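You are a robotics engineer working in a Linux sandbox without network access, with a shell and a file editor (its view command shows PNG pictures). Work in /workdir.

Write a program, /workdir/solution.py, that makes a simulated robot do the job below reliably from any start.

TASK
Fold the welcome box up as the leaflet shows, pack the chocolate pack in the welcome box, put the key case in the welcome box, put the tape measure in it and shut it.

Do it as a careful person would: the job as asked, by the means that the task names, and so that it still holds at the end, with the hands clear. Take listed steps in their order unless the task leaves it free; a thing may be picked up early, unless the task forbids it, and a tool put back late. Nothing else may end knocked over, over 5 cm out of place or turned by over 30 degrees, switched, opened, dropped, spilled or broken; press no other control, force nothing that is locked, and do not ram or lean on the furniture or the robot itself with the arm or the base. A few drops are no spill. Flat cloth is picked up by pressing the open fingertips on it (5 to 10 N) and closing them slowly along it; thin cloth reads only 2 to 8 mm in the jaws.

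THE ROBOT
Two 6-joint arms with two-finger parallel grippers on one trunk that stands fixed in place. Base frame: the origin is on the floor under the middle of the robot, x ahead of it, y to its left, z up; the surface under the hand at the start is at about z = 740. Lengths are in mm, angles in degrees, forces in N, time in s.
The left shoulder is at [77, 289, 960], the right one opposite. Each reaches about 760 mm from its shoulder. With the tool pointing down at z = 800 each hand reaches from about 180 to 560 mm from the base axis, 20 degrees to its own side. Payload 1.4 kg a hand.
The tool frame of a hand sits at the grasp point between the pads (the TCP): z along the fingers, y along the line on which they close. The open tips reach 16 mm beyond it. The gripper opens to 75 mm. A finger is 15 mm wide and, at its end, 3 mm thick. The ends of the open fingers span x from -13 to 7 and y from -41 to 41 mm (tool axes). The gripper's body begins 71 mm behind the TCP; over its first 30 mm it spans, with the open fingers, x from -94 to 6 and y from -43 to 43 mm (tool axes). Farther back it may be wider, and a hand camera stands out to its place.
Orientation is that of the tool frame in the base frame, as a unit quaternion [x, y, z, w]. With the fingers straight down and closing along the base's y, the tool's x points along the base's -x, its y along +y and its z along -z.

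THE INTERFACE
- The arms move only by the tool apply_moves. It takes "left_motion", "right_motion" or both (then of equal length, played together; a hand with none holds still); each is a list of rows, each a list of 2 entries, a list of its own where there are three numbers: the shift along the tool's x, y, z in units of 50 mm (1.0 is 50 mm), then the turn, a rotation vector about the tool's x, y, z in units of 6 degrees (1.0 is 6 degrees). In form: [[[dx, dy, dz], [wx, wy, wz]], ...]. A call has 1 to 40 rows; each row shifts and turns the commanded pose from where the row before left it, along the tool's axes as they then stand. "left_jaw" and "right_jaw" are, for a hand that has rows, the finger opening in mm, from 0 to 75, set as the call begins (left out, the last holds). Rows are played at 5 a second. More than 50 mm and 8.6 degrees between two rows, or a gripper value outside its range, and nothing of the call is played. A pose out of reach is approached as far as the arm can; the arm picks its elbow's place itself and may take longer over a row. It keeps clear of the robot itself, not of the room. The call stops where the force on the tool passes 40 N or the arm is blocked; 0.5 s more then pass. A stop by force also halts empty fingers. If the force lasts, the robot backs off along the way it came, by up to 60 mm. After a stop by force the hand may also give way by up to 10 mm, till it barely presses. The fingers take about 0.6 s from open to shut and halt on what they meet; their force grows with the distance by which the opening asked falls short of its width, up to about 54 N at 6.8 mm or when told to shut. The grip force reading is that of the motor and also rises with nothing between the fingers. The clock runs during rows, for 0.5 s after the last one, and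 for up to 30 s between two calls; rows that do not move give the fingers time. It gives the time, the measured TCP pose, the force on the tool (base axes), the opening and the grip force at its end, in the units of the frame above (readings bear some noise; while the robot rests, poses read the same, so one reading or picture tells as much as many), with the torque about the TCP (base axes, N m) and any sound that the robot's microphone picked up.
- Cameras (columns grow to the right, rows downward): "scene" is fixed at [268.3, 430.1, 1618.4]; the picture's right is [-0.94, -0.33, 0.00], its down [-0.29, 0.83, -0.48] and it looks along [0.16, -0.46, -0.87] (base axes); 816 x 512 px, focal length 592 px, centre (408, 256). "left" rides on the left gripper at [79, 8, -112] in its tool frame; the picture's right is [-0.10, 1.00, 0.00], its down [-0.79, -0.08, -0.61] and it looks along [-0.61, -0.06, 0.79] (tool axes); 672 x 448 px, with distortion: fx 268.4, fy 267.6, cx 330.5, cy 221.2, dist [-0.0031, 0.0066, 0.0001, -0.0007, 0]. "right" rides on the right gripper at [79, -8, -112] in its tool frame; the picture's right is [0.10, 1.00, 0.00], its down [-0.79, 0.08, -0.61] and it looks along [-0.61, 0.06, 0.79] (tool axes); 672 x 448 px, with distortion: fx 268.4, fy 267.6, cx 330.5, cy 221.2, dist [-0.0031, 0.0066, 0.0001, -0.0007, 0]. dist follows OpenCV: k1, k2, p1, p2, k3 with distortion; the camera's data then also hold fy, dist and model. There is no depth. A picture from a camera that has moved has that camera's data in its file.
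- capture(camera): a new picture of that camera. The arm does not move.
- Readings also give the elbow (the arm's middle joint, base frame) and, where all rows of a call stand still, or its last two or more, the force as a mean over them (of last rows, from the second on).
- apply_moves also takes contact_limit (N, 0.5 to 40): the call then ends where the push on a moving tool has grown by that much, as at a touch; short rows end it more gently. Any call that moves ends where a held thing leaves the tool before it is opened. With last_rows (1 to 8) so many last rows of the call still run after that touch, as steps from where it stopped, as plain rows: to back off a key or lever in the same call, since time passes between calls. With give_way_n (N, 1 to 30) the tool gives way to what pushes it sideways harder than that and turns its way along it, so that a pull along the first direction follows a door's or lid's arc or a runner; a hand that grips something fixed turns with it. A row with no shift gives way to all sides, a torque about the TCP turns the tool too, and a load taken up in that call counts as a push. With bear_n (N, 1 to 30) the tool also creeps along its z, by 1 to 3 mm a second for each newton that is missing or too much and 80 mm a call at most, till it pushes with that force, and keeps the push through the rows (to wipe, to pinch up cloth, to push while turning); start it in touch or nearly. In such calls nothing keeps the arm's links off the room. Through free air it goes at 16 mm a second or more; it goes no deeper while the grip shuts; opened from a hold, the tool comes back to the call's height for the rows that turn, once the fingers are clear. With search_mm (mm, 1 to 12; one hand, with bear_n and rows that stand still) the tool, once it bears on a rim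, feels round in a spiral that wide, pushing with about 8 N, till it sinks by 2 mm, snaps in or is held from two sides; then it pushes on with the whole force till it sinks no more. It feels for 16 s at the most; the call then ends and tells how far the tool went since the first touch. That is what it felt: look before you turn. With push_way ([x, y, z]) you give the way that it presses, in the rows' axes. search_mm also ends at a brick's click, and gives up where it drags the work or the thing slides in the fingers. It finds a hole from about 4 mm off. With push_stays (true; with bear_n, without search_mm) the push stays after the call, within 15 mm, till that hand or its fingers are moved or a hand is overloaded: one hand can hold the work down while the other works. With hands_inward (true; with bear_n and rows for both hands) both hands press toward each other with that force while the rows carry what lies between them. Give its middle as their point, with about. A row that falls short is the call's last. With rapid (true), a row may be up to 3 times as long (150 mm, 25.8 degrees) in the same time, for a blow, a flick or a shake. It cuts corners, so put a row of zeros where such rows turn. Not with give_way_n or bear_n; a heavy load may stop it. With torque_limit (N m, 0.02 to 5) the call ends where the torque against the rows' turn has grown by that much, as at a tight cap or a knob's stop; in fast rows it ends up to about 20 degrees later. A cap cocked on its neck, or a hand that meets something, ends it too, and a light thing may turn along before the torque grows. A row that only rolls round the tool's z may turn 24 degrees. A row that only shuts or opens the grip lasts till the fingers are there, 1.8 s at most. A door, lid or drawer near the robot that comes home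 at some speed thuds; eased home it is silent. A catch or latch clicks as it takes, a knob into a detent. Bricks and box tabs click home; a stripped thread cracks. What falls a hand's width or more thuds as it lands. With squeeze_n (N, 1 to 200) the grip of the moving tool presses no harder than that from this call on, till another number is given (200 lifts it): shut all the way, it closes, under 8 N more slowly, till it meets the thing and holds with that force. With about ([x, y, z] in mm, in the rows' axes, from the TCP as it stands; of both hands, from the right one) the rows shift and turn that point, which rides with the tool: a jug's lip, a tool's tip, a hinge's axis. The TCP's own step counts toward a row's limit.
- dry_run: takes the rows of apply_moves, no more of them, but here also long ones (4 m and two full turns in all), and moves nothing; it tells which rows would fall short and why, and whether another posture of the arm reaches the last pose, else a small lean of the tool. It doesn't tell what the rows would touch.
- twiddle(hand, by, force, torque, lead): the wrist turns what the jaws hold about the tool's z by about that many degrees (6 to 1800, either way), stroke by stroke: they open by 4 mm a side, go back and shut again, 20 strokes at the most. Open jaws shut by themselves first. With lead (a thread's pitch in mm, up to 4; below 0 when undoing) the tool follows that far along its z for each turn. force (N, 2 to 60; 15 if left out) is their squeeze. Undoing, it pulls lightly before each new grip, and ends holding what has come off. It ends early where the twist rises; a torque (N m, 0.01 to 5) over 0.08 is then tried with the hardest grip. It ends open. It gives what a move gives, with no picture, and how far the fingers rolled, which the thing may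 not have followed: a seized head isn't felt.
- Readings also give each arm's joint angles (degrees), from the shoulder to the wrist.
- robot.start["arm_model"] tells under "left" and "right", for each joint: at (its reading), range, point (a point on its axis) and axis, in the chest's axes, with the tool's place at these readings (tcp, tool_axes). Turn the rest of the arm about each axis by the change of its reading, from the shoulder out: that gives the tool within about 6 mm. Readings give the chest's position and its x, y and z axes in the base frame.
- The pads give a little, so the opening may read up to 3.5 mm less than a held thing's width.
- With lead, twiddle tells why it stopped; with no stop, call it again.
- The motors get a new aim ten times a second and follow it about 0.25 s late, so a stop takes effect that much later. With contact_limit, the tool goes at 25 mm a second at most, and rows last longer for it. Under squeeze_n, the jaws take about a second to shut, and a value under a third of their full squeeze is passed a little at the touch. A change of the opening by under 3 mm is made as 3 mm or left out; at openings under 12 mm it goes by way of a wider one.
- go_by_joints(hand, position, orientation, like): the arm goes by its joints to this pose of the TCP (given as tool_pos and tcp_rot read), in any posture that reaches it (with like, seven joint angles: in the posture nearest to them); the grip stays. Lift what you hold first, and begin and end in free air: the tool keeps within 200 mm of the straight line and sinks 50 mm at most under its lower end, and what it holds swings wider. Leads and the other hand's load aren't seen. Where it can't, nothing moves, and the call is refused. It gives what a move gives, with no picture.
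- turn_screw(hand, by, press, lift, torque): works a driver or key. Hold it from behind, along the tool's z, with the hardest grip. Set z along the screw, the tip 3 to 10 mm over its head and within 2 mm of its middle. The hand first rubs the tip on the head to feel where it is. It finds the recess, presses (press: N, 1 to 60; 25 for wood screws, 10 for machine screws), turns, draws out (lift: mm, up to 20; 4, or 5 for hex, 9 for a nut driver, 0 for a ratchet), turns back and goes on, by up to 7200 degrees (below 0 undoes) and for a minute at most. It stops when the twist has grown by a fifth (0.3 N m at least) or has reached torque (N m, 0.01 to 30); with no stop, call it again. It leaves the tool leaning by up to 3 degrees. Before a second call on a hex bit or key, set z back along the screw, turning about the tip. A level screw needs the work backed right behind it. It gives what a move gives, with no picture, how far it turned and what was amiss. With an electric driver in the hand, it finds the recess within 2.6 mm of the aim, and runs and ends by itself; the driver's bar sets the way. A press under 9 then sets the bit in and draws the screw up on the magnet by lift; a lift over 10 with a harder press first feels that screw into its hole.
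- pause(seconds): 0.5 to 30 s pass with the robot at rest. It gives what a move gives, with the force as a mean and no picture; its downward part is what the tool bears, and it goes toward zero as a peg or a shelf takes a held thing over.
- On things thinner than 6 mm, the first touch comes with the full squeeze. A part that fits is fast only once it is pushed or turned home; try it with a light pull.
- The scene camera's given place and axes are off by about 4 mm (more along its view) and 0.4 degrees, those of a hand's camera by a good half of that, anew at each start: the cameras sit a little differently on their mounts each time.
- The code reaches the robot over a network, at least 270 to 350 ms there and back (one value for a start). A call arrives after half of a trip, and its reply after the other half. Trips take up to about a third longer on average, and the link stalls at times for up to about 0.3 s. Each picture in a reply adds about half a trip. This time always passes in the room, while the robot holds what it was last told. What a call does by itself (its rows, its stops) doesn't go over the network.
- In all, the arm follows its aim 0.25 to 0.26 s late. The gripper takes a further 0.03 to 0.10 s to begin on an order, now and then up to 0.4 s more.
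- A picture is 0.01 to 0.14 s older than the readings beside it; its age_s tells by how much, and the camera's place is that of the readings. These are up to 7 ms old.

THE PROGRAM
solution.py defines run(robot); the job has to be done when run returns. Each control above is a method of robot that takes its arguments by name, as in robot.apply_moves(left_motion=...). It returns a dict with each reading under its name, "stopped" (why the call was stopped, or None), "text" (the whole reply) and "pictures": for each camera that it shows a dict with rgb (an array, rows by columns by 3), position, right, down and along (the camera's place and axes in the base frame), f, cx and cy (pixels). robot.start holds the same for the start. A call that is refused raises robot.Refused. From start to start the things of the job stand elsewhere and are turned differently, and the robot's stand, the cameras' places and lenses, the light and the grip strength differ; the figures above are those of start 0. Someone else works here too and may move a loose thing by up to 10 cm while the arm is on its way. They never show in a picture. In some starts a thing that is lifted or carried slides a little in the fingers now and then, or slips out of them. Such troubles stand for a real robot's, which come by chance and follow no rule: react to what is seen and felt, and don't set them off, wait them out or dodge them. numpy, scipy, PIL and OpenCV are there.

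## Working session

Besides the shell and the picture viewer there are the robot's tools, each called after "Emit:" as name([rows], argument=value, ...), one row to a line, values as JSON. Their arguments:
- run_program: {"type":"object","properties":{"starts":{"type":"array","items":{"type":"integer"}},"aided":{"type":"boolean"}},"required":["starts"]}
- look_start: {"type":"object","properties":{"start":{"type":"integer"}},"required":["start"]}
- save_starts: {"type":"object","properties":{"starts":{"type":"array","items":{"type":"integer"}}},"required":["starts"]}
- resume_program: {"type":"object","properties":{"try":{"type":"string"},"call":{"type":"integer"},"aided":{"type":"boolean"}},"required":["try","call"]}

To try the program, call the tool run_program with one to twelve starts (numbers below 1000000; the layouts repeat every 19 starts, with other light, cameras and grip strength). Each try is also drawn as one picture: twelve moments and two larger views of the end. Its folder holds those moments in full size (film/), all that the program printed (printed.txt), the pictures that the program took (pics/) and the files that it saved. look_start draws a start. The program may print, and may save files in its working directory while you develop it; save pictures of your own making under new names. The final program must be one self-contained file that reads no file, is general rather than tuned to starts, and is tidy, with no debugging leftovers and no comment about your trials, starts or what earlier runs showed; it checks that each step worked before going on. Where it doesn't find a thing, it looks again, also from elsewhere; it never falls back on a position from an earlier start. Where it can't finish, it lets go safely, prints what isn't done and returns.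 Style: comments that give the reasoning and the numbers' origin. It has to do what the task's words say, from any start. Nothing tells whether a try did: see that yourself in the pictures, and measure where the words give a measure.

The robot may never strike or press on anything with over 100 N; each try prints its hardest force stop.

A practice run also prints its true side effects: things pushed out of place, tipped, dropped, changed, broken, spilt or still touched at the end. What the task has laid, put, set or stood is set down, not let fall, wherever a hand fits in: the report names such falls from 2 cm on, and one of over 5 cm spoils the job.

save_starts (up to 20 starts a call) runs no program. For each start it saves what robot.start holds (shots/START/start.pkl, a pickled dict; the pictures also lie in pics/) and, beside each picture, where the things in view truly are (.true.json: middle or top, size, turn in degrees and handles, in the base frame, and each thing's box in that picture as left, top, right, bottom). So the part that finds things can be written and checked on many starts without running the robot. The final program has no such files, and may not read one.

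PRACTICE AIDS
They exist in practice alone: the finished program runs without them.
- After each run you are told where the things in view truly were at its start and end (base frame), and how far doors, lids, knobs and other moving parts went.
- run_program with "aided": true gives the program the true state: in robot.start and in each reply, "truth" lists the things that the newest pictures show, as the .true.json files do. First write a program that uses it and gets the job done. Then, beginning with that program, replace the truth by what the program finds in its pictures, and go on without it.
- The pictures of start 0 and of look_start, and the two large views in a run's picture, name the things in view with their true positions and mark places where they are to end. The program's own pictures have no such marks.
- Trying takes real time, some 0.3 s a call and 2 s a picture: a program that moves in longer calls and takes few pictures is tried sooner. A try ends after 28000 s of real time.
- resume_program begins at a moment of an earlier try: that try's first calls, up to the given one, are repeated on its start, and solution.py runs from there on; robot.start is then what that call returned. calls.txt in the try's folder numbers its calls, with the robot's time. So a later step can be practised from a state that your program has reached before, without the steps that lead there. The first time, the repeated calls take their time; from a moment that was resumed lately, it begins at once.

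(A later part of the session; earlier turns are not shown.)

```bash
cd /workdir; ls; ls dev dev/p; wc -l dev/p/*; cat dev/build.sh
```

```text
__pycache__
dev
pics
runs
shots
solution.py
start0
dev:
arc.py
build.sh
clear.py
dbg.py
dry.py
e1.py
e10.py
e11.py
e12.py
e13.py
e14.py
e15.py
e16.py
e17.py
e18.py
e19.py
e2.py
e20.py
e21.py
e22.py
e23.py
e24.py
e25.py
e26.py
e27.py
e3.py
e4.py
e5.py
e6.py
e7.py
e8.py
e9.py
kin.py
last.sh
lib0.py
lid.sh
lidh.py
mont.py
p
rect.py
t1.py
t10.py
t11.py
t12.py
t13.py
t14.py
t15.py
t2.py
t3.py
t4.py
t5.py
t6.py
t7.py
t8.py
t9.py
vis0.py

dev/p:
10_geom.py
20_arm.py
30_blank.py
40_vision.py
45_fingers.py
50_rig.py
60_survey.py
70_slide.py
75_across.py
   90 dev/p/10_geom.py
  116 dev/p/20_arm.py
   72 dev/p/30_blank.py
  126 dev/p/40_vision.py
   29 dev/p/45_fingers.py
  259 dev/p/50_rig.py
   48 dev/p/60_survey.py
   51 dev/p/70_slide.py
   67 dev/p/75_across.py
  858 total
#!/bin/bash
# build.sh experiment.py [checkpoint.pkl]
cd /workdir
cat dev/p/*.py dev/dbg.py $1 > solution.py
if [ -n "$2" ]; then echo "CKPT='$(base64 -w0 $2)'" >> solution.py; python3 -c "import pickle;print('resume at call',pickle.load(open('$2','rb'))['n'])"; fi
python3 -m py_compile solution.py
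```

```bash
cd /workdir; cat dev/p/10_geom.py dev/p/20_arm.py dev/p/30_blank.py
```

```text
import re

import cv2
import numpy as np
from scipy import ndimage
from scipy.optimize import least_squares
from scipy.spatial.transform import Rotation

HANDS = ("left", "right")
SIDE = {"left": 1, "right": -1}
OTHER = {"left": "right", "right": "left"}
TABLE = 740.0   # height of the table; the calibration ties both arms to this plane
CARD = 2.7      # thickness of the card
TIP = np.array([-0.5, 0.0, 15.5])   # the middle of the shut fingertips' end, in the tool frame
UP = np.array([0.0, 0.0, 1.0])


class GiveUp(Exception):
    """A step could not be done; the text says what is left undone."""


# ---------------------------------------------------------------- poses as 4 x 4 matrices

def pose(position=(0, 0, 0), rotation=None):
    T = np.eye(4)
    T[:3, 3] = position
    if rotation is not None:
        T[:3, :3] = rotation
    return T


def turn(vector):
    """The rotation matrix of a rotation vector in degrees."""
    v = np.radians(np.asarray(vector, float))
    angle = np.sqrt(v @ v)
    if angle < 1e-12:
        return np.eye(3)
    x, y, z = v / angle
    K = np.array([[0, -z, y], [z, 0, -x], [-y, x, 0]])
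    return np.eye(3) + np.sin(angle) * K + (1 - np.cos(angle)) * K @ K


def turn_of(R):
    """The rotation vector, in degrees, of a rotation matrix."""
    return np.degrees(cv2.Rodrigues(np.ascontiguousarray(R))[0].ravel()) if np.trace(R) < 2.9 else \
        np.degrees(np.array([R[2, 1] - R[1, 2], R[0, 2] - R[2, 0], R[1, 0] - R[0, 1]]) * (9 - np.trace(R)) / 12)


def inv(T):
    return pose(-T[:3, :3].T @ T[:3, 3], T[:3, :3].T)


def carry(T, points):
    return np.asarray(points, float) @ T[:3, :3].T + T[:3, 3]


def small(six):
    """A pose from three shifts and a rotation vector."""
    return pose(six[:3], turn(six[3:]))


def gap(A, B):
    """B as seen from A, as three shifts and a rotation vector."""
    D = inv(A) @ B
    return np.r_[D[:3, 3], turn_of(D[:3, :3])]


def between(A, B, t):
    return A @ small(t * gap(A, B))


def unit(v):
    v = np.asarray(v, float)
    return v / np.linalg.norm(v)


def sind(angle):
    return np.sin(np.radians(angle))


def cosd(angle):
    return np.cos(np.radians(angle))


DOWN = np.diag([-1.0, 1.0, -1.0])


def attitude(yaw=0.0, pitch=0.0, roll=0.0):
    """A hand that faces `yaw`, its fingers swung from straight down by `pitch` to its front and `roll` to its left."""
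    return turn([0, 0, yaw]) @ turn([roll, 0, 0]) @ turn([0, -pitch, 0]) @ DOWN


# ---------------------------------------------------------------- the arms and their hidden errors

JOINTS = [0, 1, 3, 4, 5, 6]     # the third of the seven listed joints is a fixed dummy
# What a joint lags behind its aim through friction (degrees), as measured in free moves.
JOINT_LAG = np.array([0.08, 0.40, 0.40, 0.28, 0.24, 0.22])
# How far a joint gives per N m (degrees); the readings' torque against the lag shows 80 and 10 N m per radian.
JOINT_GIVE = np.degrees(1 / np.array([80, 80, 80, 10, 10, 10]))
# Spread of an arm's hidden errors: joint zeros, mount of the arm, mount of the hand, sag per N m.
ARM_SPREAD = np.r_[[1.2, 2.5, 2.5, 2.5, 1.5, 2.5], [5] * 3, [0.7] * 3, [2] * 3, [0.5] * 3, [0.01, 0.15, 0.2, 0.6, 0.6, 0.6]]
ARM_STATES = len(ARM_SPREAD)


class Arm:
    """Kinematics of one arm. `errors` turn what the motors read into where the hand truly is."""

    def __init__(self, model, chest):
        self.zero = np.array(model["at"])[JOINTS]
        self.limits = np.array(model["range"])[JOINTS]
        self.points = carry(chest, np.array(model["point"])[JOINTS])
        self.axes = np.array([unit(chest[:3, :3] @ a) for a in np.array(model["axis"])[JOINTS]])
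        self.tool = chest @ pose(model["tcp"], Rotation.from_matrix(np.array(model["tool_axes"]).T).as_matrix())

    def forward(self, q):
        """The tool's pose and each joint's point and axis."""
        R, t, points, axes = np.eye(3), np.zeros(3), [], []
        for point, axis, angle in zip(self.points, self.axes, q - self.zero):
            points.append(R @ point + t)
            axes.append(R @ axis)
            step = turn(axis * angle)
            t, R = t + R @ (point - step @ point), R @ step
        return pose(t, R) @ self.tool, np.array(points), np.array(axes)

    def inverse(self, T, q):
        """Joint angles for a pose, starting from q, and their distance from the nearest stop (below 0: out of reach)."""
        q = np.array(q, float)
        for _ in range(40):
            now, points, axes = self.forward(q)
            miss = np.r_[T[:3, 3] - now[:3, 3], 200 * np.radians(turn_of(T[:3, :3] @ now[:3, :3].T))]
            if miss @ miss < 4e-4:
                return q, min((q - self.limits[:, 0]).min(), (self.limits[:, 1] - q).min())
            J = np.vstack([np.cross(axes, now[:3, 3] - points).T, 200 * axes.T])
            step = np.degrees(np.linalg.solve(J.T @ J + 4 * np.eye(6), J.T @ miss))
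            q += step * min(1, 20 / abs(step).max())
            q[5] = (q[5] + 180) % 360 - 180
        return q, -99.0

    def giving(self, q):
        """How far the command must lead each joint (degrees) per newton that the fingertips push along x, y and z."""
        T, points, axes = self.forward(q)
        return JOINT_GIVE[:, None] * np.cross(axes, carry(T, TIP) - points) / 1000

    def weight(self, q):
        """Rough torque of the arm's own weight at each joint (N m), from guessed link masses."""
        T, p, axes = self.forward(q)
        masses = np.array([0, 1.4, 1.0, 0.45, 0.4, 0.7])
        middles = np.array([p[0], (p[1] + p[2]) / 2, (p[2] + p[3]) / 2, p[4], p[5], 0.8 * p[5] + 0.2 * T[:3, 3]])
        levers = np.array([masses[i:] @ (middles[i:] - p[i]) for i in range(6)])
        return (np.cross(levers, [0, 0, -9.81e-3]) * axes).sum(1)

    def mount(self, errors):
        return pose(self.points[0]) @ small(errors[6:12]) @ pose(-self.points[0])

    def true_pose(self, q, errors, weight=None):
        weight = self.weight(q) if weight is None else weight
        return self.mount(errors) @ self.forward(q + errors[:6] + errors[18:] * weight)[0] @ small(errors[12:18])

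    def aim(self, T, q, errors):
        """The motor angles that truly bring the hand to T, and their distance from the stops."""
        bent, reach = self.inverse(inv(self.mount(errors)) @ T @ inv(small(errors[12:18])), q + errors[:6])
        q = bent - errors[:6]
        q = q - errors[18:] * self.weight(q)
        return q, -99.0 if reach == -99.0 else min((q - self.limits[:, 0]).min(), (self.limits[:, 1] - q).min())


class Belief:
    """A Kalman filter over both arms' hidden errors, the scene camera's error and the box's place."""

    PART = {"left": slice(0, ARM_STATES), "right": slice(ARM_STATES, 2 * ARM_STATES),
            "scene": slice(2 * ARM_STATES, 2 * ARM_STATES + 6), "box": slice(2 * ARM_STATES + 6, 2 * ARM_STATES + 9)}

    def __init__(self):
        spread = np.r_[ARM_SPREAD, ARM_SPREAD, [4, 4, 6, 0.4, 0.4, 0.4], [30, 30, 10]]
        self.mean = np.zeros(len(spread))
        self.cov = np.diag(spread ** 2)

    def box(self, mean=None):
        """The box's frame: origin on the table under the middle of its floor, x to its back wall, y to its left."""
        x, y, yaw = (self.mean if mean is None else mean)[self.PART["box"]]
        return pose([x, y, TABLE], turn([0, 0, yaw]))

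    def box_moved(self, shift, angle, to=None):
        """Forget the box's place by so many mm and degrees; `to` is where it is thought to be now."""
        part = self.PART["box"]
        self.cov[part, part] += np.diag([shift, shift, angle]) ** 2.0
        if to is not None:
            self.mean[part] = to

    def linear(self, predict, parts):
        """A predicted pose and how it changes with the states of the named parts."""
        T = predict(self.mean)
        H = np.zeros((6, len(self.mean)))
        for part in parts:
            for i in range(self.PART[part].start, self.PART[part].stop):
                nudged = self.mean.copy()
                nudged[i] += 0.05
                H[:, i] = gap(T, predict(nudged)) / 0.05
        return T, H

    def learn(self, H, prior, change, posterior):
        """Take over a fit that moved a predicted pose by `change` and shrank its covariance to `posterior`."""
        gain = self.cov @ H.T @ np.linalg.inv(prior)
        self.mean = self.mean + gain @ change
        self.cov = self.cov - gain @ (prior - posterior) @ gain.T
        self.cov = (self.cov + self.cov.T) / 2


# ---------------------------------------------------------------- the box's panels

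# Each panel of the blank: its parent, a point and the direction of its crease (turning about it folds the panel up),
# and its outline, all in the box's frame with the blank flat. Measured from rectified pictures and fitted to 0.3 mm.
# An outline point marked True begins a cut edge that shows against the table.
def _left_panels():
    return {
        "front ear": ("front", (0, 100), (1, 0), [(-62.5, 100, False), (-62.5, 154.7, True), (-110, 154.7, True),
                                                  (-122.7, 131, True), (-125.9, 100, False)]),
        "back ear": ("back", (0, 100), (1, 0), [(125.9, 100, True), (122.7, 131, True), (110, 154.7, True),
                                                (62.5, 154.7, False), (62.5, 100, False)]),
        "outer": ("floor", (0, 103), (1, 0), [(60, 103, False), (60, 157, True), (60, 172.5, False), (-60, 172.5, True),
                                              (-60, 157, False), (-60, 103, False)]),
        "top": ("outer", (0, 172.5), (1, 0), [(56, 172.5, False), (56, 179.2, False), (-56, 179.2, False),
                                              (-56, 172.5, False)]),
        "inner": ("top", (0, 179.2), (1, 0), [(55.6, 179.2, True), (53, 245.5, True), (42, 245.5, False), (20, 245.5, True),
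                                              (-20, 245.5, False), (-42, 245.5, True), (-53, 245.5, True),
                                              (-55.6, 179.2, False)]),
        "wing": ("lid", (0, 92.5), (1, 0), [(235.3, 92.5, True), (214.4, 152.1, True), (177.4, 152.1, True),
                                            (166, 143.4, True), (155, 134.6, True), (140.2, 119, True), (132.5, 104, False),
                                            (131, 92.5, False)]),
    }


PANELS = {
    "floor": (None, None, None, [(59.3, -103, False), (59.3, 103, False), (-59.3, 103, False), (-59.3, -103, False)]),
    "front": ("floor", (-59.3, 0), (0, 1), [(-59.3, -100, False), (-59.3, 100, False), (-127.5, 100, True), (-127.5, 11, False),
                                            (-118, 5, False), (-118, -5, False), (-127.5, -11, True), (-127.5, -100, False)]),
    "back": ("floor", (59.3, 0), (0, -1), [(127.8, -100, False), (127.8, 100, False), (59.3, 100, False), (59.3, -100, False)]),
    "lid": ("back", (127.8, 0), (0, -1), [(241.5, -92.5, False), (241.5, 92.5, False), (127.8, 92.5, False),
                                          (127.8, -92.5, False)]),
    "tuck": ("lid", (241.5, 0), (0, -1), [(241.5, -87.6, True), (282.4, -87.6, True), (291, -86, True), (298, -81.4, True),
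                                          (302.7, -74.4, True), (304.5, -66, True), (304.5, 66, True), (302.7, 74.4, True),
                                          (298, 81.4, True), (291, 86, True), (282.4, 87.6, True), (241.5, 87.6, False)]),
}
for _name, (_parent, _point, _axis, _line) in _left_panels().items():
    _own = _parent in ("outer", "top")
    PANELS["left " + _name] = ("left " * _own + _parent, _point, _axis, _line)
    # Mirrored and run through backwards, so that every outline goes anticlockwise.
    PANELS["right " + _name] = ("right " * _own + _parent, (0, -_point[1]), (-1, 0),
                                [(x, -y, _line[i - 1][2]) for i, (x, y, _) in reversed(list(enumerate(_line)))])


def panel_poses(angles):
    """Where each panel lies in the box's frame when the creases stand at `angles` (degrees, 0 if not named)."""
    poses = {}
    for name, (parent, point, axis, _) in PANELS.items():
        if parent is None:
            poses[name] = np.eye(4)
        else:
            hinge = np.array([*point, CARD / 2])
            R = turn(np.array([*axis, 0.0]) * angles.get(name, 0.0))
            poses[name] = poses[parent] @ pose(hinge - R @ hinge, R)
    return poses


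def edge_points(names, step=5.0, every=False):
    """Points on the panels' cut edges (on all edges with `every`), the outward direction at each and its panel."""
    points, outward, owners = [], [], []
    for name in names:
        line = PANELS[name][3]
        for a, b in zip(line, line[1:] + line[:1]):
            if a[2] or every:
                along = np.array([b[0] - a[0], b[1] - a[1], 0.0])
                count = max(1, int(np.linalg.norm(along) / step))
                for t in (np.arange(count) + 0.5) / count:
                    points.append(np.array([a[0], a[1], CARD]) + t * along)
                    outward.append(unit([along[1], -along[0], 0]))
                    owners.append(name)
    return np.array(points), np.array(outward), np.array(owners)
```

```bash
cd /workdir; cat dev/p/50_rig.py dev/p/60_survey.py
```

```text
# ---------------------------------------------------------------- moving the hands by their true poses

ROW_TIME = 0.2


def tip_at(point, rotation, on_tool=TIP):
    """The tool pose that puts a point of the tool on `point`."""
    return pose(np.asarray(point, float) - rotation @ on_tool, rotation)


class Rig:
    """Both arms and the cameras. Poses are true ones; the hidden errors and the joints' friction are made up for."""

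    def __init__(self, robot):
        self.robot, self.reply = robot, robot.start
        axes = Rotation.from_matrix(np.array(self.reply["chest axes"]).T).as_matrix()
        self.arms = {h: Arm(self.reply["arm_model"][h], pose(self.reply["chest position"], axes)) for h in HANDS}
        self.belief = Belief()
        self.camera = dict(CAMERA_MOUNT)
        self.wanted, self.lead, self.command, self.goal, self.push = {}, {}, {}, {}, {}
        self.clicks, self.astray = 0, True
        self.regain()

    def errors(self, hand, mean=None):
        return (self.belief.mean if mean is None else mean)[Belief.PART[hand]]

    def read_pose(self, hand):
        return pose(self.reply[hand + "_tool_pos"], Rotation.from_quat(self.reply[hand + "_tcp_rot"]).as_matrix())

    def joints(self, hand, read=None):
        """Motor angles, from the tool's pose because that reads finer than the angles do."""
        listed = np.array(self.reply[hand + "_joint angles"])[JOINTS]
        return self.arms[hand].inverse(self.read_pose(hand) if read is None else read, listed)[0]

    def where(self, hand):
        return self.arms[hand].true_pose(self.joints(hand), self.errors(hand))

    def force(self, hand):
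        return np.array(self.reply[hand + "_force"], float)

    def width(self, hand):
        return self.reply[hand + "_grip_width"]

    def take_over(self, hand):
        """Rows are steps from the commanded pose, which no reading tells: set it to where the hand is."""
        try:
            self.reply = self.robot.go_by_joints(hand=hand, position=list(self.reply[hand + "_tool_pos"]),
                                                 orientation=list(self.reply[hand + "_tcp_rot"]),
                                                 like=list(self.reply[hand + "_joint angles"]))
        except self.robot.Refused:
            pass
        self.rest(hand)

    def rest(self, hand):
        self.command[hand], self.wanted[hand] = self.read_pose(hand), self.joints(hand)
        self.lead[hand], self.goal[hand], self.push[hand] = np.zeros(6), self.where(hand), np.zeros(3)

    def tip(self, hand):
        return carry(self.where(hand), TIP)

    def load(self, hand):
        """The force that the fingertips put on what they touch, from how far the joints lag their command."""
        q = self.joints(hand)
        lag = self.arms[hand].inverse(self.command[hand], q)[0] - q - self.lead[hand]
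        return np.linalg.lstsq(self.arms[hand].giving(q) / JOINT_LAG[:, None], lag / JOINT_LAG, rcond=None)[0]

    def firmer(self, hand):
        """The push that would have kept the fingertips on their goal against what they meet now."""
        q = self.joints(hand)
        T, points, axes = self.arms[hand].forward(q)
        soft = np.cross(axes, carry(T, TIP) - points).T @ np.radians(self.arms[hand].giving(q))
        return self.push[hand] + np.linalg.solve(soft, carry(self.goal[hand], TIP) - self.tip(hand))

    def reach(self, hand, poses):
        """The least distance of any joint from its stop over these poses (degrees; below 0: out of reach)."""
        q, least = self.wanted[hand], np.inf
        for T in poses:
            q, room = self.arms[hand].aim(T, q, self.errors(hand))
            least = min(least, room)
            if room < 0:
                break
        return least

    def eased(self, hand, T, room=6.0):
        """The pose with its tips swung away from the shoulder just far enough to keep every joint `room` from its stop."""
        tip = carry(T, TIP)
        axis = unit(np.cross(tip - self.arms[hand].points[0], UP))
        for angle in range(0, 61, 4):
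            swung = tip_at(tip, turn(angle * axis) @ T[:3, :3])
            if self.posture(hand, swung)[1] > room:
                return swung
        return T

    def posture(self, hand, T):
        """Motor angles for a pose, found from the rest posture turned toward it, and their distance from the stops."""
        arm = self.arms[hand]
        was, now = arm.tool[:3, 3] - arm.points[0], T[:3, 3] - arm.points[0]
        q = arm.zero + [np.degrees(np.arctan2(np.cross(was, now) @ arm.axes[0], was[:2] @ now[:2])), 20, -10, -30, 0, 0]
        seed, _, axes = arm.forward(q)
        roll = turn_of(T[:3, :3] @ seed[:3, :3].T) @ axes[5]
        return arm.aim(T, q + [0, 0, 0, 0, 0, roll], self.errors(hand))

    def way(self, hand, T, start=None):
        """Poses up to T with the tips on a straight line and the wrist's joints turning evenly, clear of their stops."""
        start = self.goal[hand] if start is None else start
        first, last = self.posture(hand, start)[0], self.posture(hand, T)[0]
        poses = []
        for t in np.linspace(0, 1, 7)[1:-1]:
            even = self.arms[hand].true_pose(first + t * (last - first), self.errors(hand))
            straight = tip_at((1 - t) * carry(start, TIP) + t * carry(T, TIP), even[:3, :3])
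            poses.append(self.eased(hand, straight, 3))
        return poses + [T]

    def _aim(self, hand, q):
        """The pose to command for motor angles q: they need a lead for the joints' friction and for the push."""
        arm = self.arms[hand]
        self.wanted[hand] = q
        return arm.forward(q + self.lead[hand] + arm.giving(q) @ self.push[hand])[0]

    def _play(self, aims, jaws, holding=False, **options):
        """Play lists of commanded poses. Gives False if a force, or the loss of what a hand is `holding`, stopped them."""
        count = max(len(a) for a in aims.values())
        moving, stops = {*aims, *jaws}, 0
        aims = {h: aims.get(h, [self.command[h]] * count) for h in HANDS}
        done = 0
        while done < count:
            rows, ends = {h: [] for h in HANDS}, []
            while done + len(ends) < count and len(rows["left"]) < 32:
                starts, goals = dict(self.command), {h: aims[h][done + len(ends)] for h in HANDS}
                gaps = np.array([gap(starts[h], goals[h]) for h in HANDS])
                # A row may shift by 50 mm and turn by 8.6 degrees.
                parts = int(max(np.linalg.norm(gaps[:, :3], axis=1).max() / 45, np.linalg.norm(gaps[:, 3:], axis=1).max() / 8)) + 1
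                for hand in HANDS:
                    for part in range(parts):
                        T = between(starts[hand], goals[hand], (part + 1) / parts)
                        step, self.command[hand] = gap(self.command[hand], T), T
                        rows[hand].append([(step[:3] / 50).tolist(), (step[3:] / 6).tolist()])
                ends.append(len(rows["left"]))
            self.hear(self.robot.apply_moves(**{h + "_motion": rows[h] for h in moving},
                                             **{h + "_jaw": float(w) for h, w in jaws.items()}, **options))
            stopped = self.reply["stopped"]
            if "out of reach" in self.reply["text"]:
                self.astray = True
                raise GiveUp("an arm fell short of its pose")
            if not stopped:
                done += len(ends)
                continue
            # Any stop sets both commands to the measured poses. Card that slides between the fingers is taken for
            # a thing lost; that is no reason to end the move.
            self.astray, stops = True, stops + 1
            row = re.search(r"row (\d+)", stopped)
            if "left the tool" not in stopped or holding or stops > 6:
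                for hand in HANDS:
                    self.rest(hand)
                return False
            self.command, moving = {h: self.read_pose(h) for h in HANDS}, set(HANDS)
            done += min(np.searchsorted(ends, int(row.group(1))), len(ends) - 1) if row else len(ends) - 1
        return True

    def hear(self, reply):
        self.reply = reply
        self.clicks += str(reply.get("heard")).count("click")

    def wait(self, seconds):
        self.hear(self.robot.pause(seconds=seconds))

    def regain(self):
        """With both hands in free air, make the commanded poses known again after a stop."""
        if self.astray:
            for hand in HANDS:
                self.take_over(hand)
            self.astray = False

    def move(self, paths, speed=120.0, jaws=None, wait=0, push=None, **options):
        """Take each hand through its poses (lists of equal length, passed together) at `speed` mm/s.

        `push` gives the force that a hand's tips are to exert, for the last pose or for each; it lasts until it is changed.
        Gives False if the call was stopped."""
        jaws, push = jaws or {}, push or {}
        paths = {h: [self.goal[h]] + (list(p) if isinstance(p, list) else [p]) for h, p in paths.items()}
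        legs = max([len(p) for p in paths.values()], default=2 if push else 0)
        paths.update({h: [self.goal[h]] * legs for h in push if h not in paths})
        forces = {}
        for hand in paths:
            asked = np.array(push.get(hand, self.push[hand]), float)
            forces[hand] = np.linspace(self.push[hand], asked, legs) if asked.ndim == 1 else np.vstack([self.push[hand], asked])
        dense = {h: [] for h in paths}
        for leg in range(1, legs):
            gaps = np.array([gap(p[leg - 1], p[leg]) for p in paths.values()])
            shift, angle = np.linalg.norm(gaps[:, :3], axis=1).max(), np.linalg.norm(gaps[:, 3:], axis=1).max()
            rise = max(np.linalg.norm(f[leg] - f[leg - 1]) for f in forces.values())
            # A turn counts as 3 mm a degree. A row may turn 8.6 degrees at most, and each newton turns it by up to 1.5.
            count = int(np.ceil(max(max(shift, 3 * angle) / (speed * ROW_TIME), (angle + 1.5 * rise) / 6.5, 1e-6)))
            for hand, path in paths.items():
                f = forces[hand]
                dense[hand] += [(between(path[leg - 1], path[leg], t), f[leg - 1] + t * (f[leg] - f[leg - 1]))
                                for t in np.arange(1, count + 1) / count]
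        angles = {}
        for hand, stations in dense.items():
            q, angles[hand] = self.wanted[hand], []
            for T, _ in stations:
                q, room = self.arms[hand].aim(T, q, self.errors(hand))
                if room < 0.5:
                    raise GiveUp(f"the {hand} hand cannot reach {np.round(T[:3, 3])} (joints {np.round(q)})")
                angles[hand].append(q)
        aims = {}
        for hand, qs in angles.items():
            aims[hand] = []
            for q, (_, force) in zip(qs, dense[hand]):
                self.lead[hand] = np.clip(self.lead[hand] + 3 * (q - self.wanted[hand]), -JOINT_LAG, JOINT_LAG)
                self.push[hand] = force
                aims[hand].append(self._aim(hand, q))
            self.goal[hand] = paths[hand][-1]
        aims = {h: aims.get(h) or [self.command[h]] for h in {*aims, *jaws}}
        count = max(len(a) for a in aims.values()) + wait
        return self._play({h: (a + a[-1:] * count)[:count] for h, a in aims.items()}, jaws, **options)

    def settle(self, *hands, within=0.8):
        """Nudge free hands until the readings put them on their goals."""
        for _ in range(3):
            off = [h for h in hands if np.linalg.norm(gap(self.goal[h], self.where(h))[:3]) > within]
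            if not off:
                return
            aims = {}
            for hand in off:
                q = self.arms[hand].aim(self.goal[hand], self.wanted[hand], self.errors(hand))[0]
                miss, lead = q - self.joints(hand), self.lead[hand]
                # A joint that must turn back first has to cross its friction band.
                back = (miss * lead < 0) & (abs(miss) > 0.08)
                self.lead[hand] = np.clip(np.where(back, 0.7 * np.sign(miss) * JOINT_LAG, lead + 0.8 * miss), -1.5, 1.5)
                aims[hand] = [self._aim(hand, q)]
            self._play(aims, {})

    def look(self, name):
        return Picture(name, self.robot.capture(camera=name)["pictures"][name])

    def viewpoint(self, picture):
        """A function from the filter's state to the true pose of the camera that took a picture."""
        if picture.name == "scene":
            return lambda mean: picture.given @ small(mean[Belief.PART["scene"]])
        hand, arm = picture.name, self.arms[picture.name]
        q = self.joints(hand, picture.given @ inv(CAMERA_MOUNT[hand]))
        weight = arm.weight(q)
        return lambda mean: arm.true_pose(q, self.errors(hand, mean), weight) @ self.camera[hand]

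    def sight_blank(self, picture, panels=PANELS):
        """Learn from the edges of panels that lie flat. Gives the number of edge points that fit."""
        camera = self.viewpoint(picture)
        T, H = self.belief.linear(lambda mean: inv(self.belief.box(mean)) @ camera(mean), [picture.name, "box"])
        # Play in the joints shifts a hand's camera by about 0.7 mm and 0.15 degrees from picture to picture.
        play = [0.01] * 6 if picture.name == "scene" else [0.7] * 3 + [0.15] * 3
        prior = H @ self.belief.cov @ H.T + np.diag(play) ** 2
        change, cov, count = fit_flat_edges(picture, T, prior, *edge_points(panels)[:2])
        if count >= 25:
            self.belief.learn(H, prior, change, cov)
        self.last_fit = change
        return count


# ---------------------------------------------------------------- finding the blank and calibrating on it

PARK = {h: tip_at([270, 400 * SIDE[h], 930], attitude(-20 * SIDE[h])) for h in HANDS}


def view_of(target, rotation, height):
    """The tool pose from which the hand's camera sees `target` above the fingers, the tips `height` over the table."""
    line = rotation @ unit([-0.33, 0, 0.95])
    lens = rotation @ (np.array([79.0, 0, -112]) - TIP)
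    rise = TABLE + height + lens[2] - target[2]
    return tip_at(np.asarray(target) + line * rise / line[2] - lens, rotation)


def calibrate(rig, hand):
    """Picture the blank from postures like those of the work, to learn this arm's hidden errors."""
    side = SIDE[hand]
    views = [((30, 20), 170, -45, 0, 0), ((20, 60), 110, -10, 0, -30), ((0, 60), 90, -95, 5, 0), ((-40, -40), 80, -60, 10, 25),
             ((60, -60), 90, -40, 25, -20), ((80, 80), 70, -20, 25, 0), ((-30, 130), 60, -70, -10, -15), ((0, 130), 70, 15, 5, -40)]
    for number, ((u, v), height, yaw, pitch, roll) in enumerate(views):
        target = carry(rig.belief.box(), [u, side * v, 0])
        for extra in (0, 10, 20, 30):
            T = view_of(target, attitude(side * yaw, pitch + extra, side * roll), height)
            if rig.reach(hand, [between(rig.goal[hand], T, t) for t in (0.3, 0.6, 1)]) > 5:
                break
        else:
            continue
        rig.move({hand: T}, 160, jaws={hand: 0 if number else 75}, wait=2)
        picture = rig.look(hand)
        if number == 0:
            shift = fit_fingers(picture)
            log(hand, 'camera shift', shift)
            if shift is not None:
                rig.camera[hand] = pose(shift) @ CAMERA_MOUNT[hand]
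        count = rig.sight_blank(picture)
        log(hand, number, extra, count, rig.last_fit, rig.belief.mean[-3:])
    rig.move({hand: PARK[hand]}, 180)


def survey(rig):
    rig.move(dict(PARK), 180)
    picture = rig.look("scene")
    place, worth = find_blank(picture, picture.given)
    rig.belief.box_moved(0, 0, place)
    log(place, worth, rig.sight_blank(picture), rig.belief.mean[-3:])
    for hand in HANDS:
        calibrate(rig, hand)
```

```bash
cd /workdir; cat dev/p/40_vision.py dev/p/45_fingers.py dev/p/70_slide.py dev/p/75_across.py
```

```text
# ---------------------------------------------------------------- pictures

# The hand cameras' nominal mounts in the tool frame (shift and rotation vector, from the pictures' data).
CAMERA_MOUNT = {"left": small([79.3, 7.9, -112.7, -28.43, -31.38, 91.74]),
                "right": small([79.6, -7.7, -111.9, -30.55, -27.76, 81.08])}
# Straight stretches of an open finger's outline as its own camera sees it (tool frame; mean fit over 38 pictures).
FINGER_OUTLINE = [((5.2, 40.5, 15.8), (5.2, 45.4, -10.6)), ((5.2, 45.2, -10.6), (5.2, 60.6, -47.2)),
                  ((-9.2, 37.5, 11.8), (-32.1, 37.5, -22.2)), ((5.2, 38.0, 15.1), (5.2, 40.0, 15.1))]


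class Picture:
    """A picture with its lens. Points go in and out in the camera's frame (x right, y down, z along)."""

    def __init__(self, name, data):
        self.name = name
        self.rgb = cv2.GaussianBlur(np.asarray(data["rgb"], np.float32), (0, 0), 0.7)
        axes = Rotation.from_matrix(np.c_[data["right"], data["down"], data["along"]]).as_matrix()
        self.given = pose(data["position"], axes)
        self.focal = np.array([data["f"], data.get("fy", data["f"])])
        self.centre = np.array([data["cx"], data["cy"]]) - 0.5     # to the middles of the pixels
        self.lens = data.get("dist", [0] * 5)
        self.bright = self.rgb.sum(2) + 30
        self.tint = self.rgb[..., 2] - self.rgb[..., 0]            # blue less red: high on the card, low on the table
        self.blue = self.tint / self.bright

    def _distort(self, xy):
        k1, k2, p1, p2, _ = self.lens
        x, y = xy[..., 0], xy[..., 1]
        r2 = np.minimum(x * x + y * y, 4)
        radial = 1 + k1 * r2 + k2 * r2 * r2
        return np.stack([x * radial + 2 * p1 * x * y + p2 * (r2 + 2 * x * x),
                         y * radial + p1 * (r2 + 2 * y * y) + 2 * p2 * x * y], -1)

    def pixels(self, points):
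        return self.centre + self.focal * self._distort(points[..., :2] / np.maximum(points[..., 2:], 1e-3))

    def rays(self, pixels):
        seen = (np.asarray(pixels, float) - self.centre) / self.focal
        xy = seen
        for _ in range(4):
            xy = xy + seen - self._distort(xy)
        return np.concatenate([xy, np.ones_like(xy[..., :1])], -1)

    def sample(self, layer, pixels):
        pixels = np.clip(pixels, -9, 9999).astype(np.float32)
        return cv2.remap(layer, pixels[..., 0], pixels[..., 1], cv2.INTER_LINEAR, borderValue=(np.nan,) * 3)

    def from_above(self, camera, layer, height, xs, ys):
        """A layer of the picture drawn on the level plane at `height`, one row for each x and one column for each y."""
        grid = np.stack(np.broadcast_arrays(xs[:, None], ys[None, :], height), -1)
        return self.sample(layer, self.pixels(carry(inv(camera), grid)))


def find_card_edges(picture, at, across, reach):
    """Along each line through `at`, the offset in pixels of the sharpest step from blue card to table, or NaN."""
    offsets = np.arange(-reach - 4, reach + 4.1, 0.5)
    lines = at[:, None] + offsets[None, :, None] * across[:, None]
    tint, blue, bright = (picture.sample(layer, lines) for layer in (picture.tint, picture.blue, picture.bright))
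    fits = (blue[:, 2:-14] > 0.12) & (blue[:, 16:] < 0.03) & (bright[:, 16:] > 1.1 * bright[:, 2:-14])
    step = np.nan_to_num(np.where(fits, tint[:, 7:-9] - tint[:, 9:-7], 0))
    best, rows = step.argmax(1), np.arange(len(step))
    k = np.clip(best, 1, step.shape[1] - 2)
    before, peak, after = step[rows, k - 1], step[rows, k], step[rows, k + 1]
    fine = np.clip((before - after) / (2 * (before - 2 * peak + after) - 1e-9), -0.5, 0.5)
    return np.where((peak > 5) & (best == k), offsets[8:-8][k] + 0.5 * fine, np.nan)


def fit_flat_edges(picture, predicted, prior, points, outward):
    """Fit the camera's pose in the box's frame to edge points of the card.

    Gives the change from the predicted pose, its covariance and the number of points that fit."""
    whiten = np.linalg.inv(np.linalg.cholesky(prior))
    along = np.cross([0, 0, 1], outward)
    change, cov = np.zeros(6), prior

    def pixels(change, places):
        return picture.pixels(carry(inv(predicted @ small(change)), places))

    doubt = np.sqrt(np.diag(prior)[:3].max()) + 5 * np.sqrt(np.diag(prior)[3:].max())
    for reach in [r for r in (45, 25, 12) if r < 4 * doubt + 9] + [6, 3, 3]:
        at = pixels(change, points)
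        tangent = pixels(change, points + along) - at
        across = tangent[:, ::-1] * [1, -1] / (np.linalg.norm(tangent, axis=1, keepdims=True) + 1e-9)
        across *= np.sign(((pixels(change, points + outward) - at) * across).sum(1))[:, None]
        found = find_card_edges(picture, at, across, reach)
        good = np.isfinite(found)
        if good.sum() < 12:
            return np.zeros(6), prior, 0
        goal = (at * across).sum(1)[good] + found[good]

        def misses(change):
            return (pixels(change, points[good]) * across[good]).sum(1) - goal

        # Iteratively reweighted least squares; neighbouring points err alike, so each counts as 1.2 px of noise.
        for _ in range(5):
            miss = misses(change)
            J = np.stack([misses(change + 0.01 * e) - miss for e in np.eye(6)], 1) / 0.01
            weight = 1 / (1 + (miss / max(0.5, reach / 4, 1.5 * np.median(abs(miss)))) ** 2) / max(1.2, reach / 3) ** 2
            cov = np.linalg.inv(J.T @ (weight[:, None] * J) + whiten.T @ whiten)
            change = change - cov @ (J.T @ (weight * miss) + whiten.T @ whiten @ change)
    return change, cov, int((abs(misses(change)) < 1.0).sum())


def find_blank(picture, camera):
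    """The flat blank's place (x, y, yaw) in a scene picture, by matching its shape at every turn, and the match's worth."""
    cell = 4.0
    xs, ys = np.arange(-250, 1100, cell), np.arange(-800, 800, cell)
    blue = picture.from_above(camera, picture.blue, TABLE + CARD, xs, ys)
    bright = picture.from_above(camera, picture.bright, TABLE + CARD, xs, ys)
    # Card counts for, bare table against; the grey arms and what is out of view say nothing.
    evidence = np.where(blue > 0.15, 1.0, np.where((blue < -0.025) & (bright > 150), -1.0, 0.0)).astype(np.float32)
    half = 86
    best = (-np.inf, None)
    for yaw in range(-180, 180, 3):
        shape = np.zeros((2 * half + 1,) * 2, np.uint8)
        for _, _, _, line in PANELS.values():
            corners = np.array([p[:2] for p in line]) @ turn([0, 0, yaw])[:2, :2].T
            cv2.fillPoly(shape, [np.round(corners[:, ::-1] / cell + half).astype(np.int32)], 1)
        rim = cv2.dilate(shape, np.ones((9, 9))) - shape
        score = cv2.matchTemplate(evidence, shape.astype(np.float32) - rim, cv2.TM_CCORR) / shape.sum()
        row, column = np.unravel_index(score.argmax(), score.shape)
        if score[row, column] > best[0]:
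            best = (score[row, column], np.array([xs[row + half], ys[column + half], yaw], float))
    return best[1], best[0]


def fit_fingers(picture):
    """How far a hand's camera sits from its nominal mount, from the outline of its open fingers; None if unclear."""
    mount = CAMERA_MOUNT[picture.name]
    ends = np.array([np.array([a, b]) * [1, side, 1] for a, b in FINGER_OUTLINE for side in (1, -1)])
    shares = np.linspace(0.15, 0.85, 8)[:, None, None]
    points = (ends[:, 0] + shares * (ends[:, 1] - ends[:, 0])).reshape(-1, 3)
    ahead = (ends[:, 0] + (shares + 0.05) * (ends[:, 1] - ends[:, 0])).reshape(-1, 3)

    def pixels(shift, places=points):
        return picture.pixels(carry(inv(pose(shift) @ mount), places))

    tangent = pixels(np.zeros(3), ahead) - pixels(np.zeros(3))
    across = tangent[:, ::-1] * [1, -1] / np.linalg.norm(tangent, axis=1, keepdims=True)
    offsets = np.arange(-32, 32.1, 0.25)
    colours = picture.sample(picture.rgb, pixels(np.zeros(3))[:, None] + offsets[None, :, None] * across[:, None])
    sharp = np.linalg.norm(np.gradient(colours, axis=1), axis=2)
    sharp /= sharp.max(1, keepdims=True) + 2
    # Search the mount's tolerance for the shift that lays the most outline on sharp edges: coarse, then fine.
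    shift, rows = np.zeros(3), np.arange(len(points))
    for step in (1.0, 0.25, 0.06):
        grid = np.stack(np.meshgrid(*[np.arange(-7, 8) * step] * 3), -1).reshape(-1, 3)
        base = ((pixels(shift) - pixels(np.zeros(3))) * across).sum(1)
        J = np.stack([((pixels(shift + e) - pixels(shift)) * across).sum(1) for e in np.eye(3)])
        index = np.clip(np.round((base + grid @ J + 32) * 4).astype(int), 0, len(offsets) - 1)
        score = ndimage.gaussian_filter1d(sharp, 4 * step + 1, axis=1)[rows, index].mean(1)
        shift = shift + grid[score.argmax()]
    return shift if score.max() > 0.45 else None


# ---------------------------------------------------------------- sliding the blank about

def place_of(B):
    return np.array([B[0, 3], B[1, 3], np.degrees(np.arctan2(B[1, 0], B[0, 0]))])


def box_at(place):
    return pose([place[0], place[1], TABLE], turn([0, 0, place[2]]))


def resting(point, rotation, opening=0.0):
    """The tool pose whose lowest fingertip corner is at the height of `point`, the tips' middle right above it."""
    T = tip_at(point, rotation)
    T[2, 3] += 5.5 * abs(rotation[2, 0]) + (3 + opening / 2) * abs(rotation[2, 1])
    return T


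def needed_pitch(hand, point):
    """Straight down, a hand reaches 480 mm from its shoulder; leaning gains 4 mm a degree. This keeps 50 mm in hand."""
    return max(0.0, (np.hypot(point[0] - 60, point[1] - 300 * SIDE[hand]) - 430) / 4)


def swing_blank(rig, goal):
    """Turn and shift the flat blank between two fingertips that stand in opposite corners of its outline."""
    start = place_of(rig.belief.box())
    way = np.sign(goal[2] - start[2])
    near = "left" if way > 0 else "right"

    def hands(place, inward, height):
        poses = {}
        for hand in HANDS:
            corner = np.array([way * (65.0 - 0.4 * inward), 159.0 - inward, 0]) * SIDE[hand]
            point = carry(box_at(place), corner + [0, 0, height])
            poses[hand] = resting(point, attitude(-60 * way if hand == near else 0, needed_pitch(hand, point)))
        return poses

    def through(*stations):
        return {h: [s[h] for s in stations] for h in HANDS}

    rig.move(through(hands(start, -12, 60), hands(start, -12, 8)), 160, jaws=dict.fromkeys(HANDS, 0))
    rig.move(through(hands(start, -12, -2), hands(start, 8, -2)), 40)
    state(rig,'in')
    rig.move(through(*[hands(start + t * (goal - start), 8, -2) for t in np.linspace(0, 1, 13)[1:]]), 90)
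    tips = {h: carry(rig.where(h), TIP) for h in HANDS}
    line = tips["left"] - tips["right"]
    place = np.r_[(tips["left"] + tips["right"])[:2] / 2, np.degrees(np.arctan2(line[1], line[0]) - np.arctan2(159, way * 65))]
    rig.belief.box_moved(4, 2, place)
    state(rig,'there')
    rig.move(through(hands(place, -10, 0), hands(place, -10, 50)), 100)


# ---------------------------------------------------------------- folding about a crease that lies on the table

class Across:
    """The upright plane across a crease. w runs outward on the side of `hand`, z up; the jaws close within the plane."""

    def __init__(self, rig, hand, outward, along=0.0):
        box = rig.belief.box()
        self.hand, self.side = hand, SIDE[hand]
        self.out = box[:3, :3] @ np.array([*outward, 0.0])
        self.origin = box[:3, 3] + along * np.cross(self.out, UP) * self.side
        self.yaw = np.degrees(np.arctan2(self.out[1], self.out[0])) - 90 * self.side

    def at(self, w, z, elevation, pitch=0.0, outer=0.0):
        """The hand comes in from outside at `elevation`; the point `outer` mm toward its outer finger is at (w, z)."""
        return tip_at(self.origin + self.force(w, z), attitude(self.yaw, pitch, self.side * (elevation - 90)),
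                      TIP + [0, self.side * outer, 0])

    def force(self, w, z):
        return w * self.out + z * UP

    def arc(self, hinge, stations, moment, pitch=0.0, pull=0.0, behind=4.0):
        """Poses and pushes that swing a panel through stations of (angle, radius, elevation), the tips `behind` it."""
        poses, pushes = [], []
        for first, last in zip(stations, stations[1:]):
            count = int(np.ceil(max(abs(last[0] - first[0]) / 8, abs(last[1] - first[1]) / 40, 1)))
            for angle, radius, elevation in np.linspace(first, last, count + 1)[1:]:
                c, s = cosd(angle), sind(angle)
                poses.append(self.at(hinge + radius * c + behind * s, CARD / 2 + radius * s - behind * c, elevation, pitch))
                press = moment * min(1, angle / 18) / radius
                pushes.append(self.force(pull * c - press * s, pull * s + press * c))
        return poses, pushes


def lift_edge(rig, plane, hinge, length, thrust, pitch, top, hold):
    """Bend a flat flap up by `top` degrees, so that it keeps a gap for a finger.

    One finger stands on the table and thrusts against the flap's cut edge; friction then lifts the edge with it."""
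    hand, half = plane.hand, 17.0
    edge = hinge + length
    rig.move({hand: [plane.at(edge + 11, 80, 84, pitch, half), plane.at(edge + 11, 8, 84, pitch, half)]}, 160, jaws={hand: 2 * half})
    rig.settle(hand)
    rig.move({hand: [plane.at(edge + 8, -1, 82, pitch, half), plane.at(edge - 3, -1, 82, pitch, half)]}, 30)
    rig.move({hand: plane.at(edge, 0, 82, pitch, half)}, push={hand: plane.force(-thrust, -0.5)})
    state(rig, 'thrust', [hand])  # dev
    angles = np.linspace(0, top, 6)[1:]
    lift = 300 / length * np.minimum(1, angles / 16)      # an unbroken crease takes about 300 N mm
    rig.move({hand: [plane.at(hinge + (length - a / 10) * cosd(a), length * sind(a), 82 - a / 2, pitch, half) for a in angles]}, 50,
             push={hand: [plane.force(-thrust * cosd(a) - f * sind(a), f * cosd(a) - thrust * sind(a)) for a, f in zip(angles, lift)]})
    state(rig, 'lifted', [hand])  # dev
    rig.wait(hold)
    rig.move({hand: plane.at(edge + 16, length * sind(top), 65, pitch, half)}, 80, push={hand: np.zeros(3)})
    state(rig, 'let go', [hand])  # dev


def pinch_edge(rig, plane, hinge, length, pitch):
    """Scoop up a flap whose edge stands off the table; gives the angle and radius at which it is held, or None."""
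    hand, half, edge = plane.hand, 27.0, hinge + length
    rig.move({hand: [plane.at(edge + 22, 25, 45, pitch, half + 3), plane.at(edge + 14, 2, 40, pitch, half + 3)]}, 120, jaws={hand: 2 * half})
    rig.move({hand: [plane.at(edge - 14, 2, 38, pitch, half + 3), plane.at(edge - 16, 12, 35, pitch, half + 3)]}, 70)
    state(rig, 'under', [hand])  # dev
    radius = length - 22
    angle = np.degrees(np.arcsin(33 / radius))
    rig.move({hand: plane.at(hinge + radius * cosd(angle), 33, 33, pitch)}, 40, jaws={hand: 0}, wait=4)
    state(rig, 'pinch %.1f' % rig.width(hand), [hand])  # dev
    return (angle, radius) if rig.width(hand) > 1.0 else None
```

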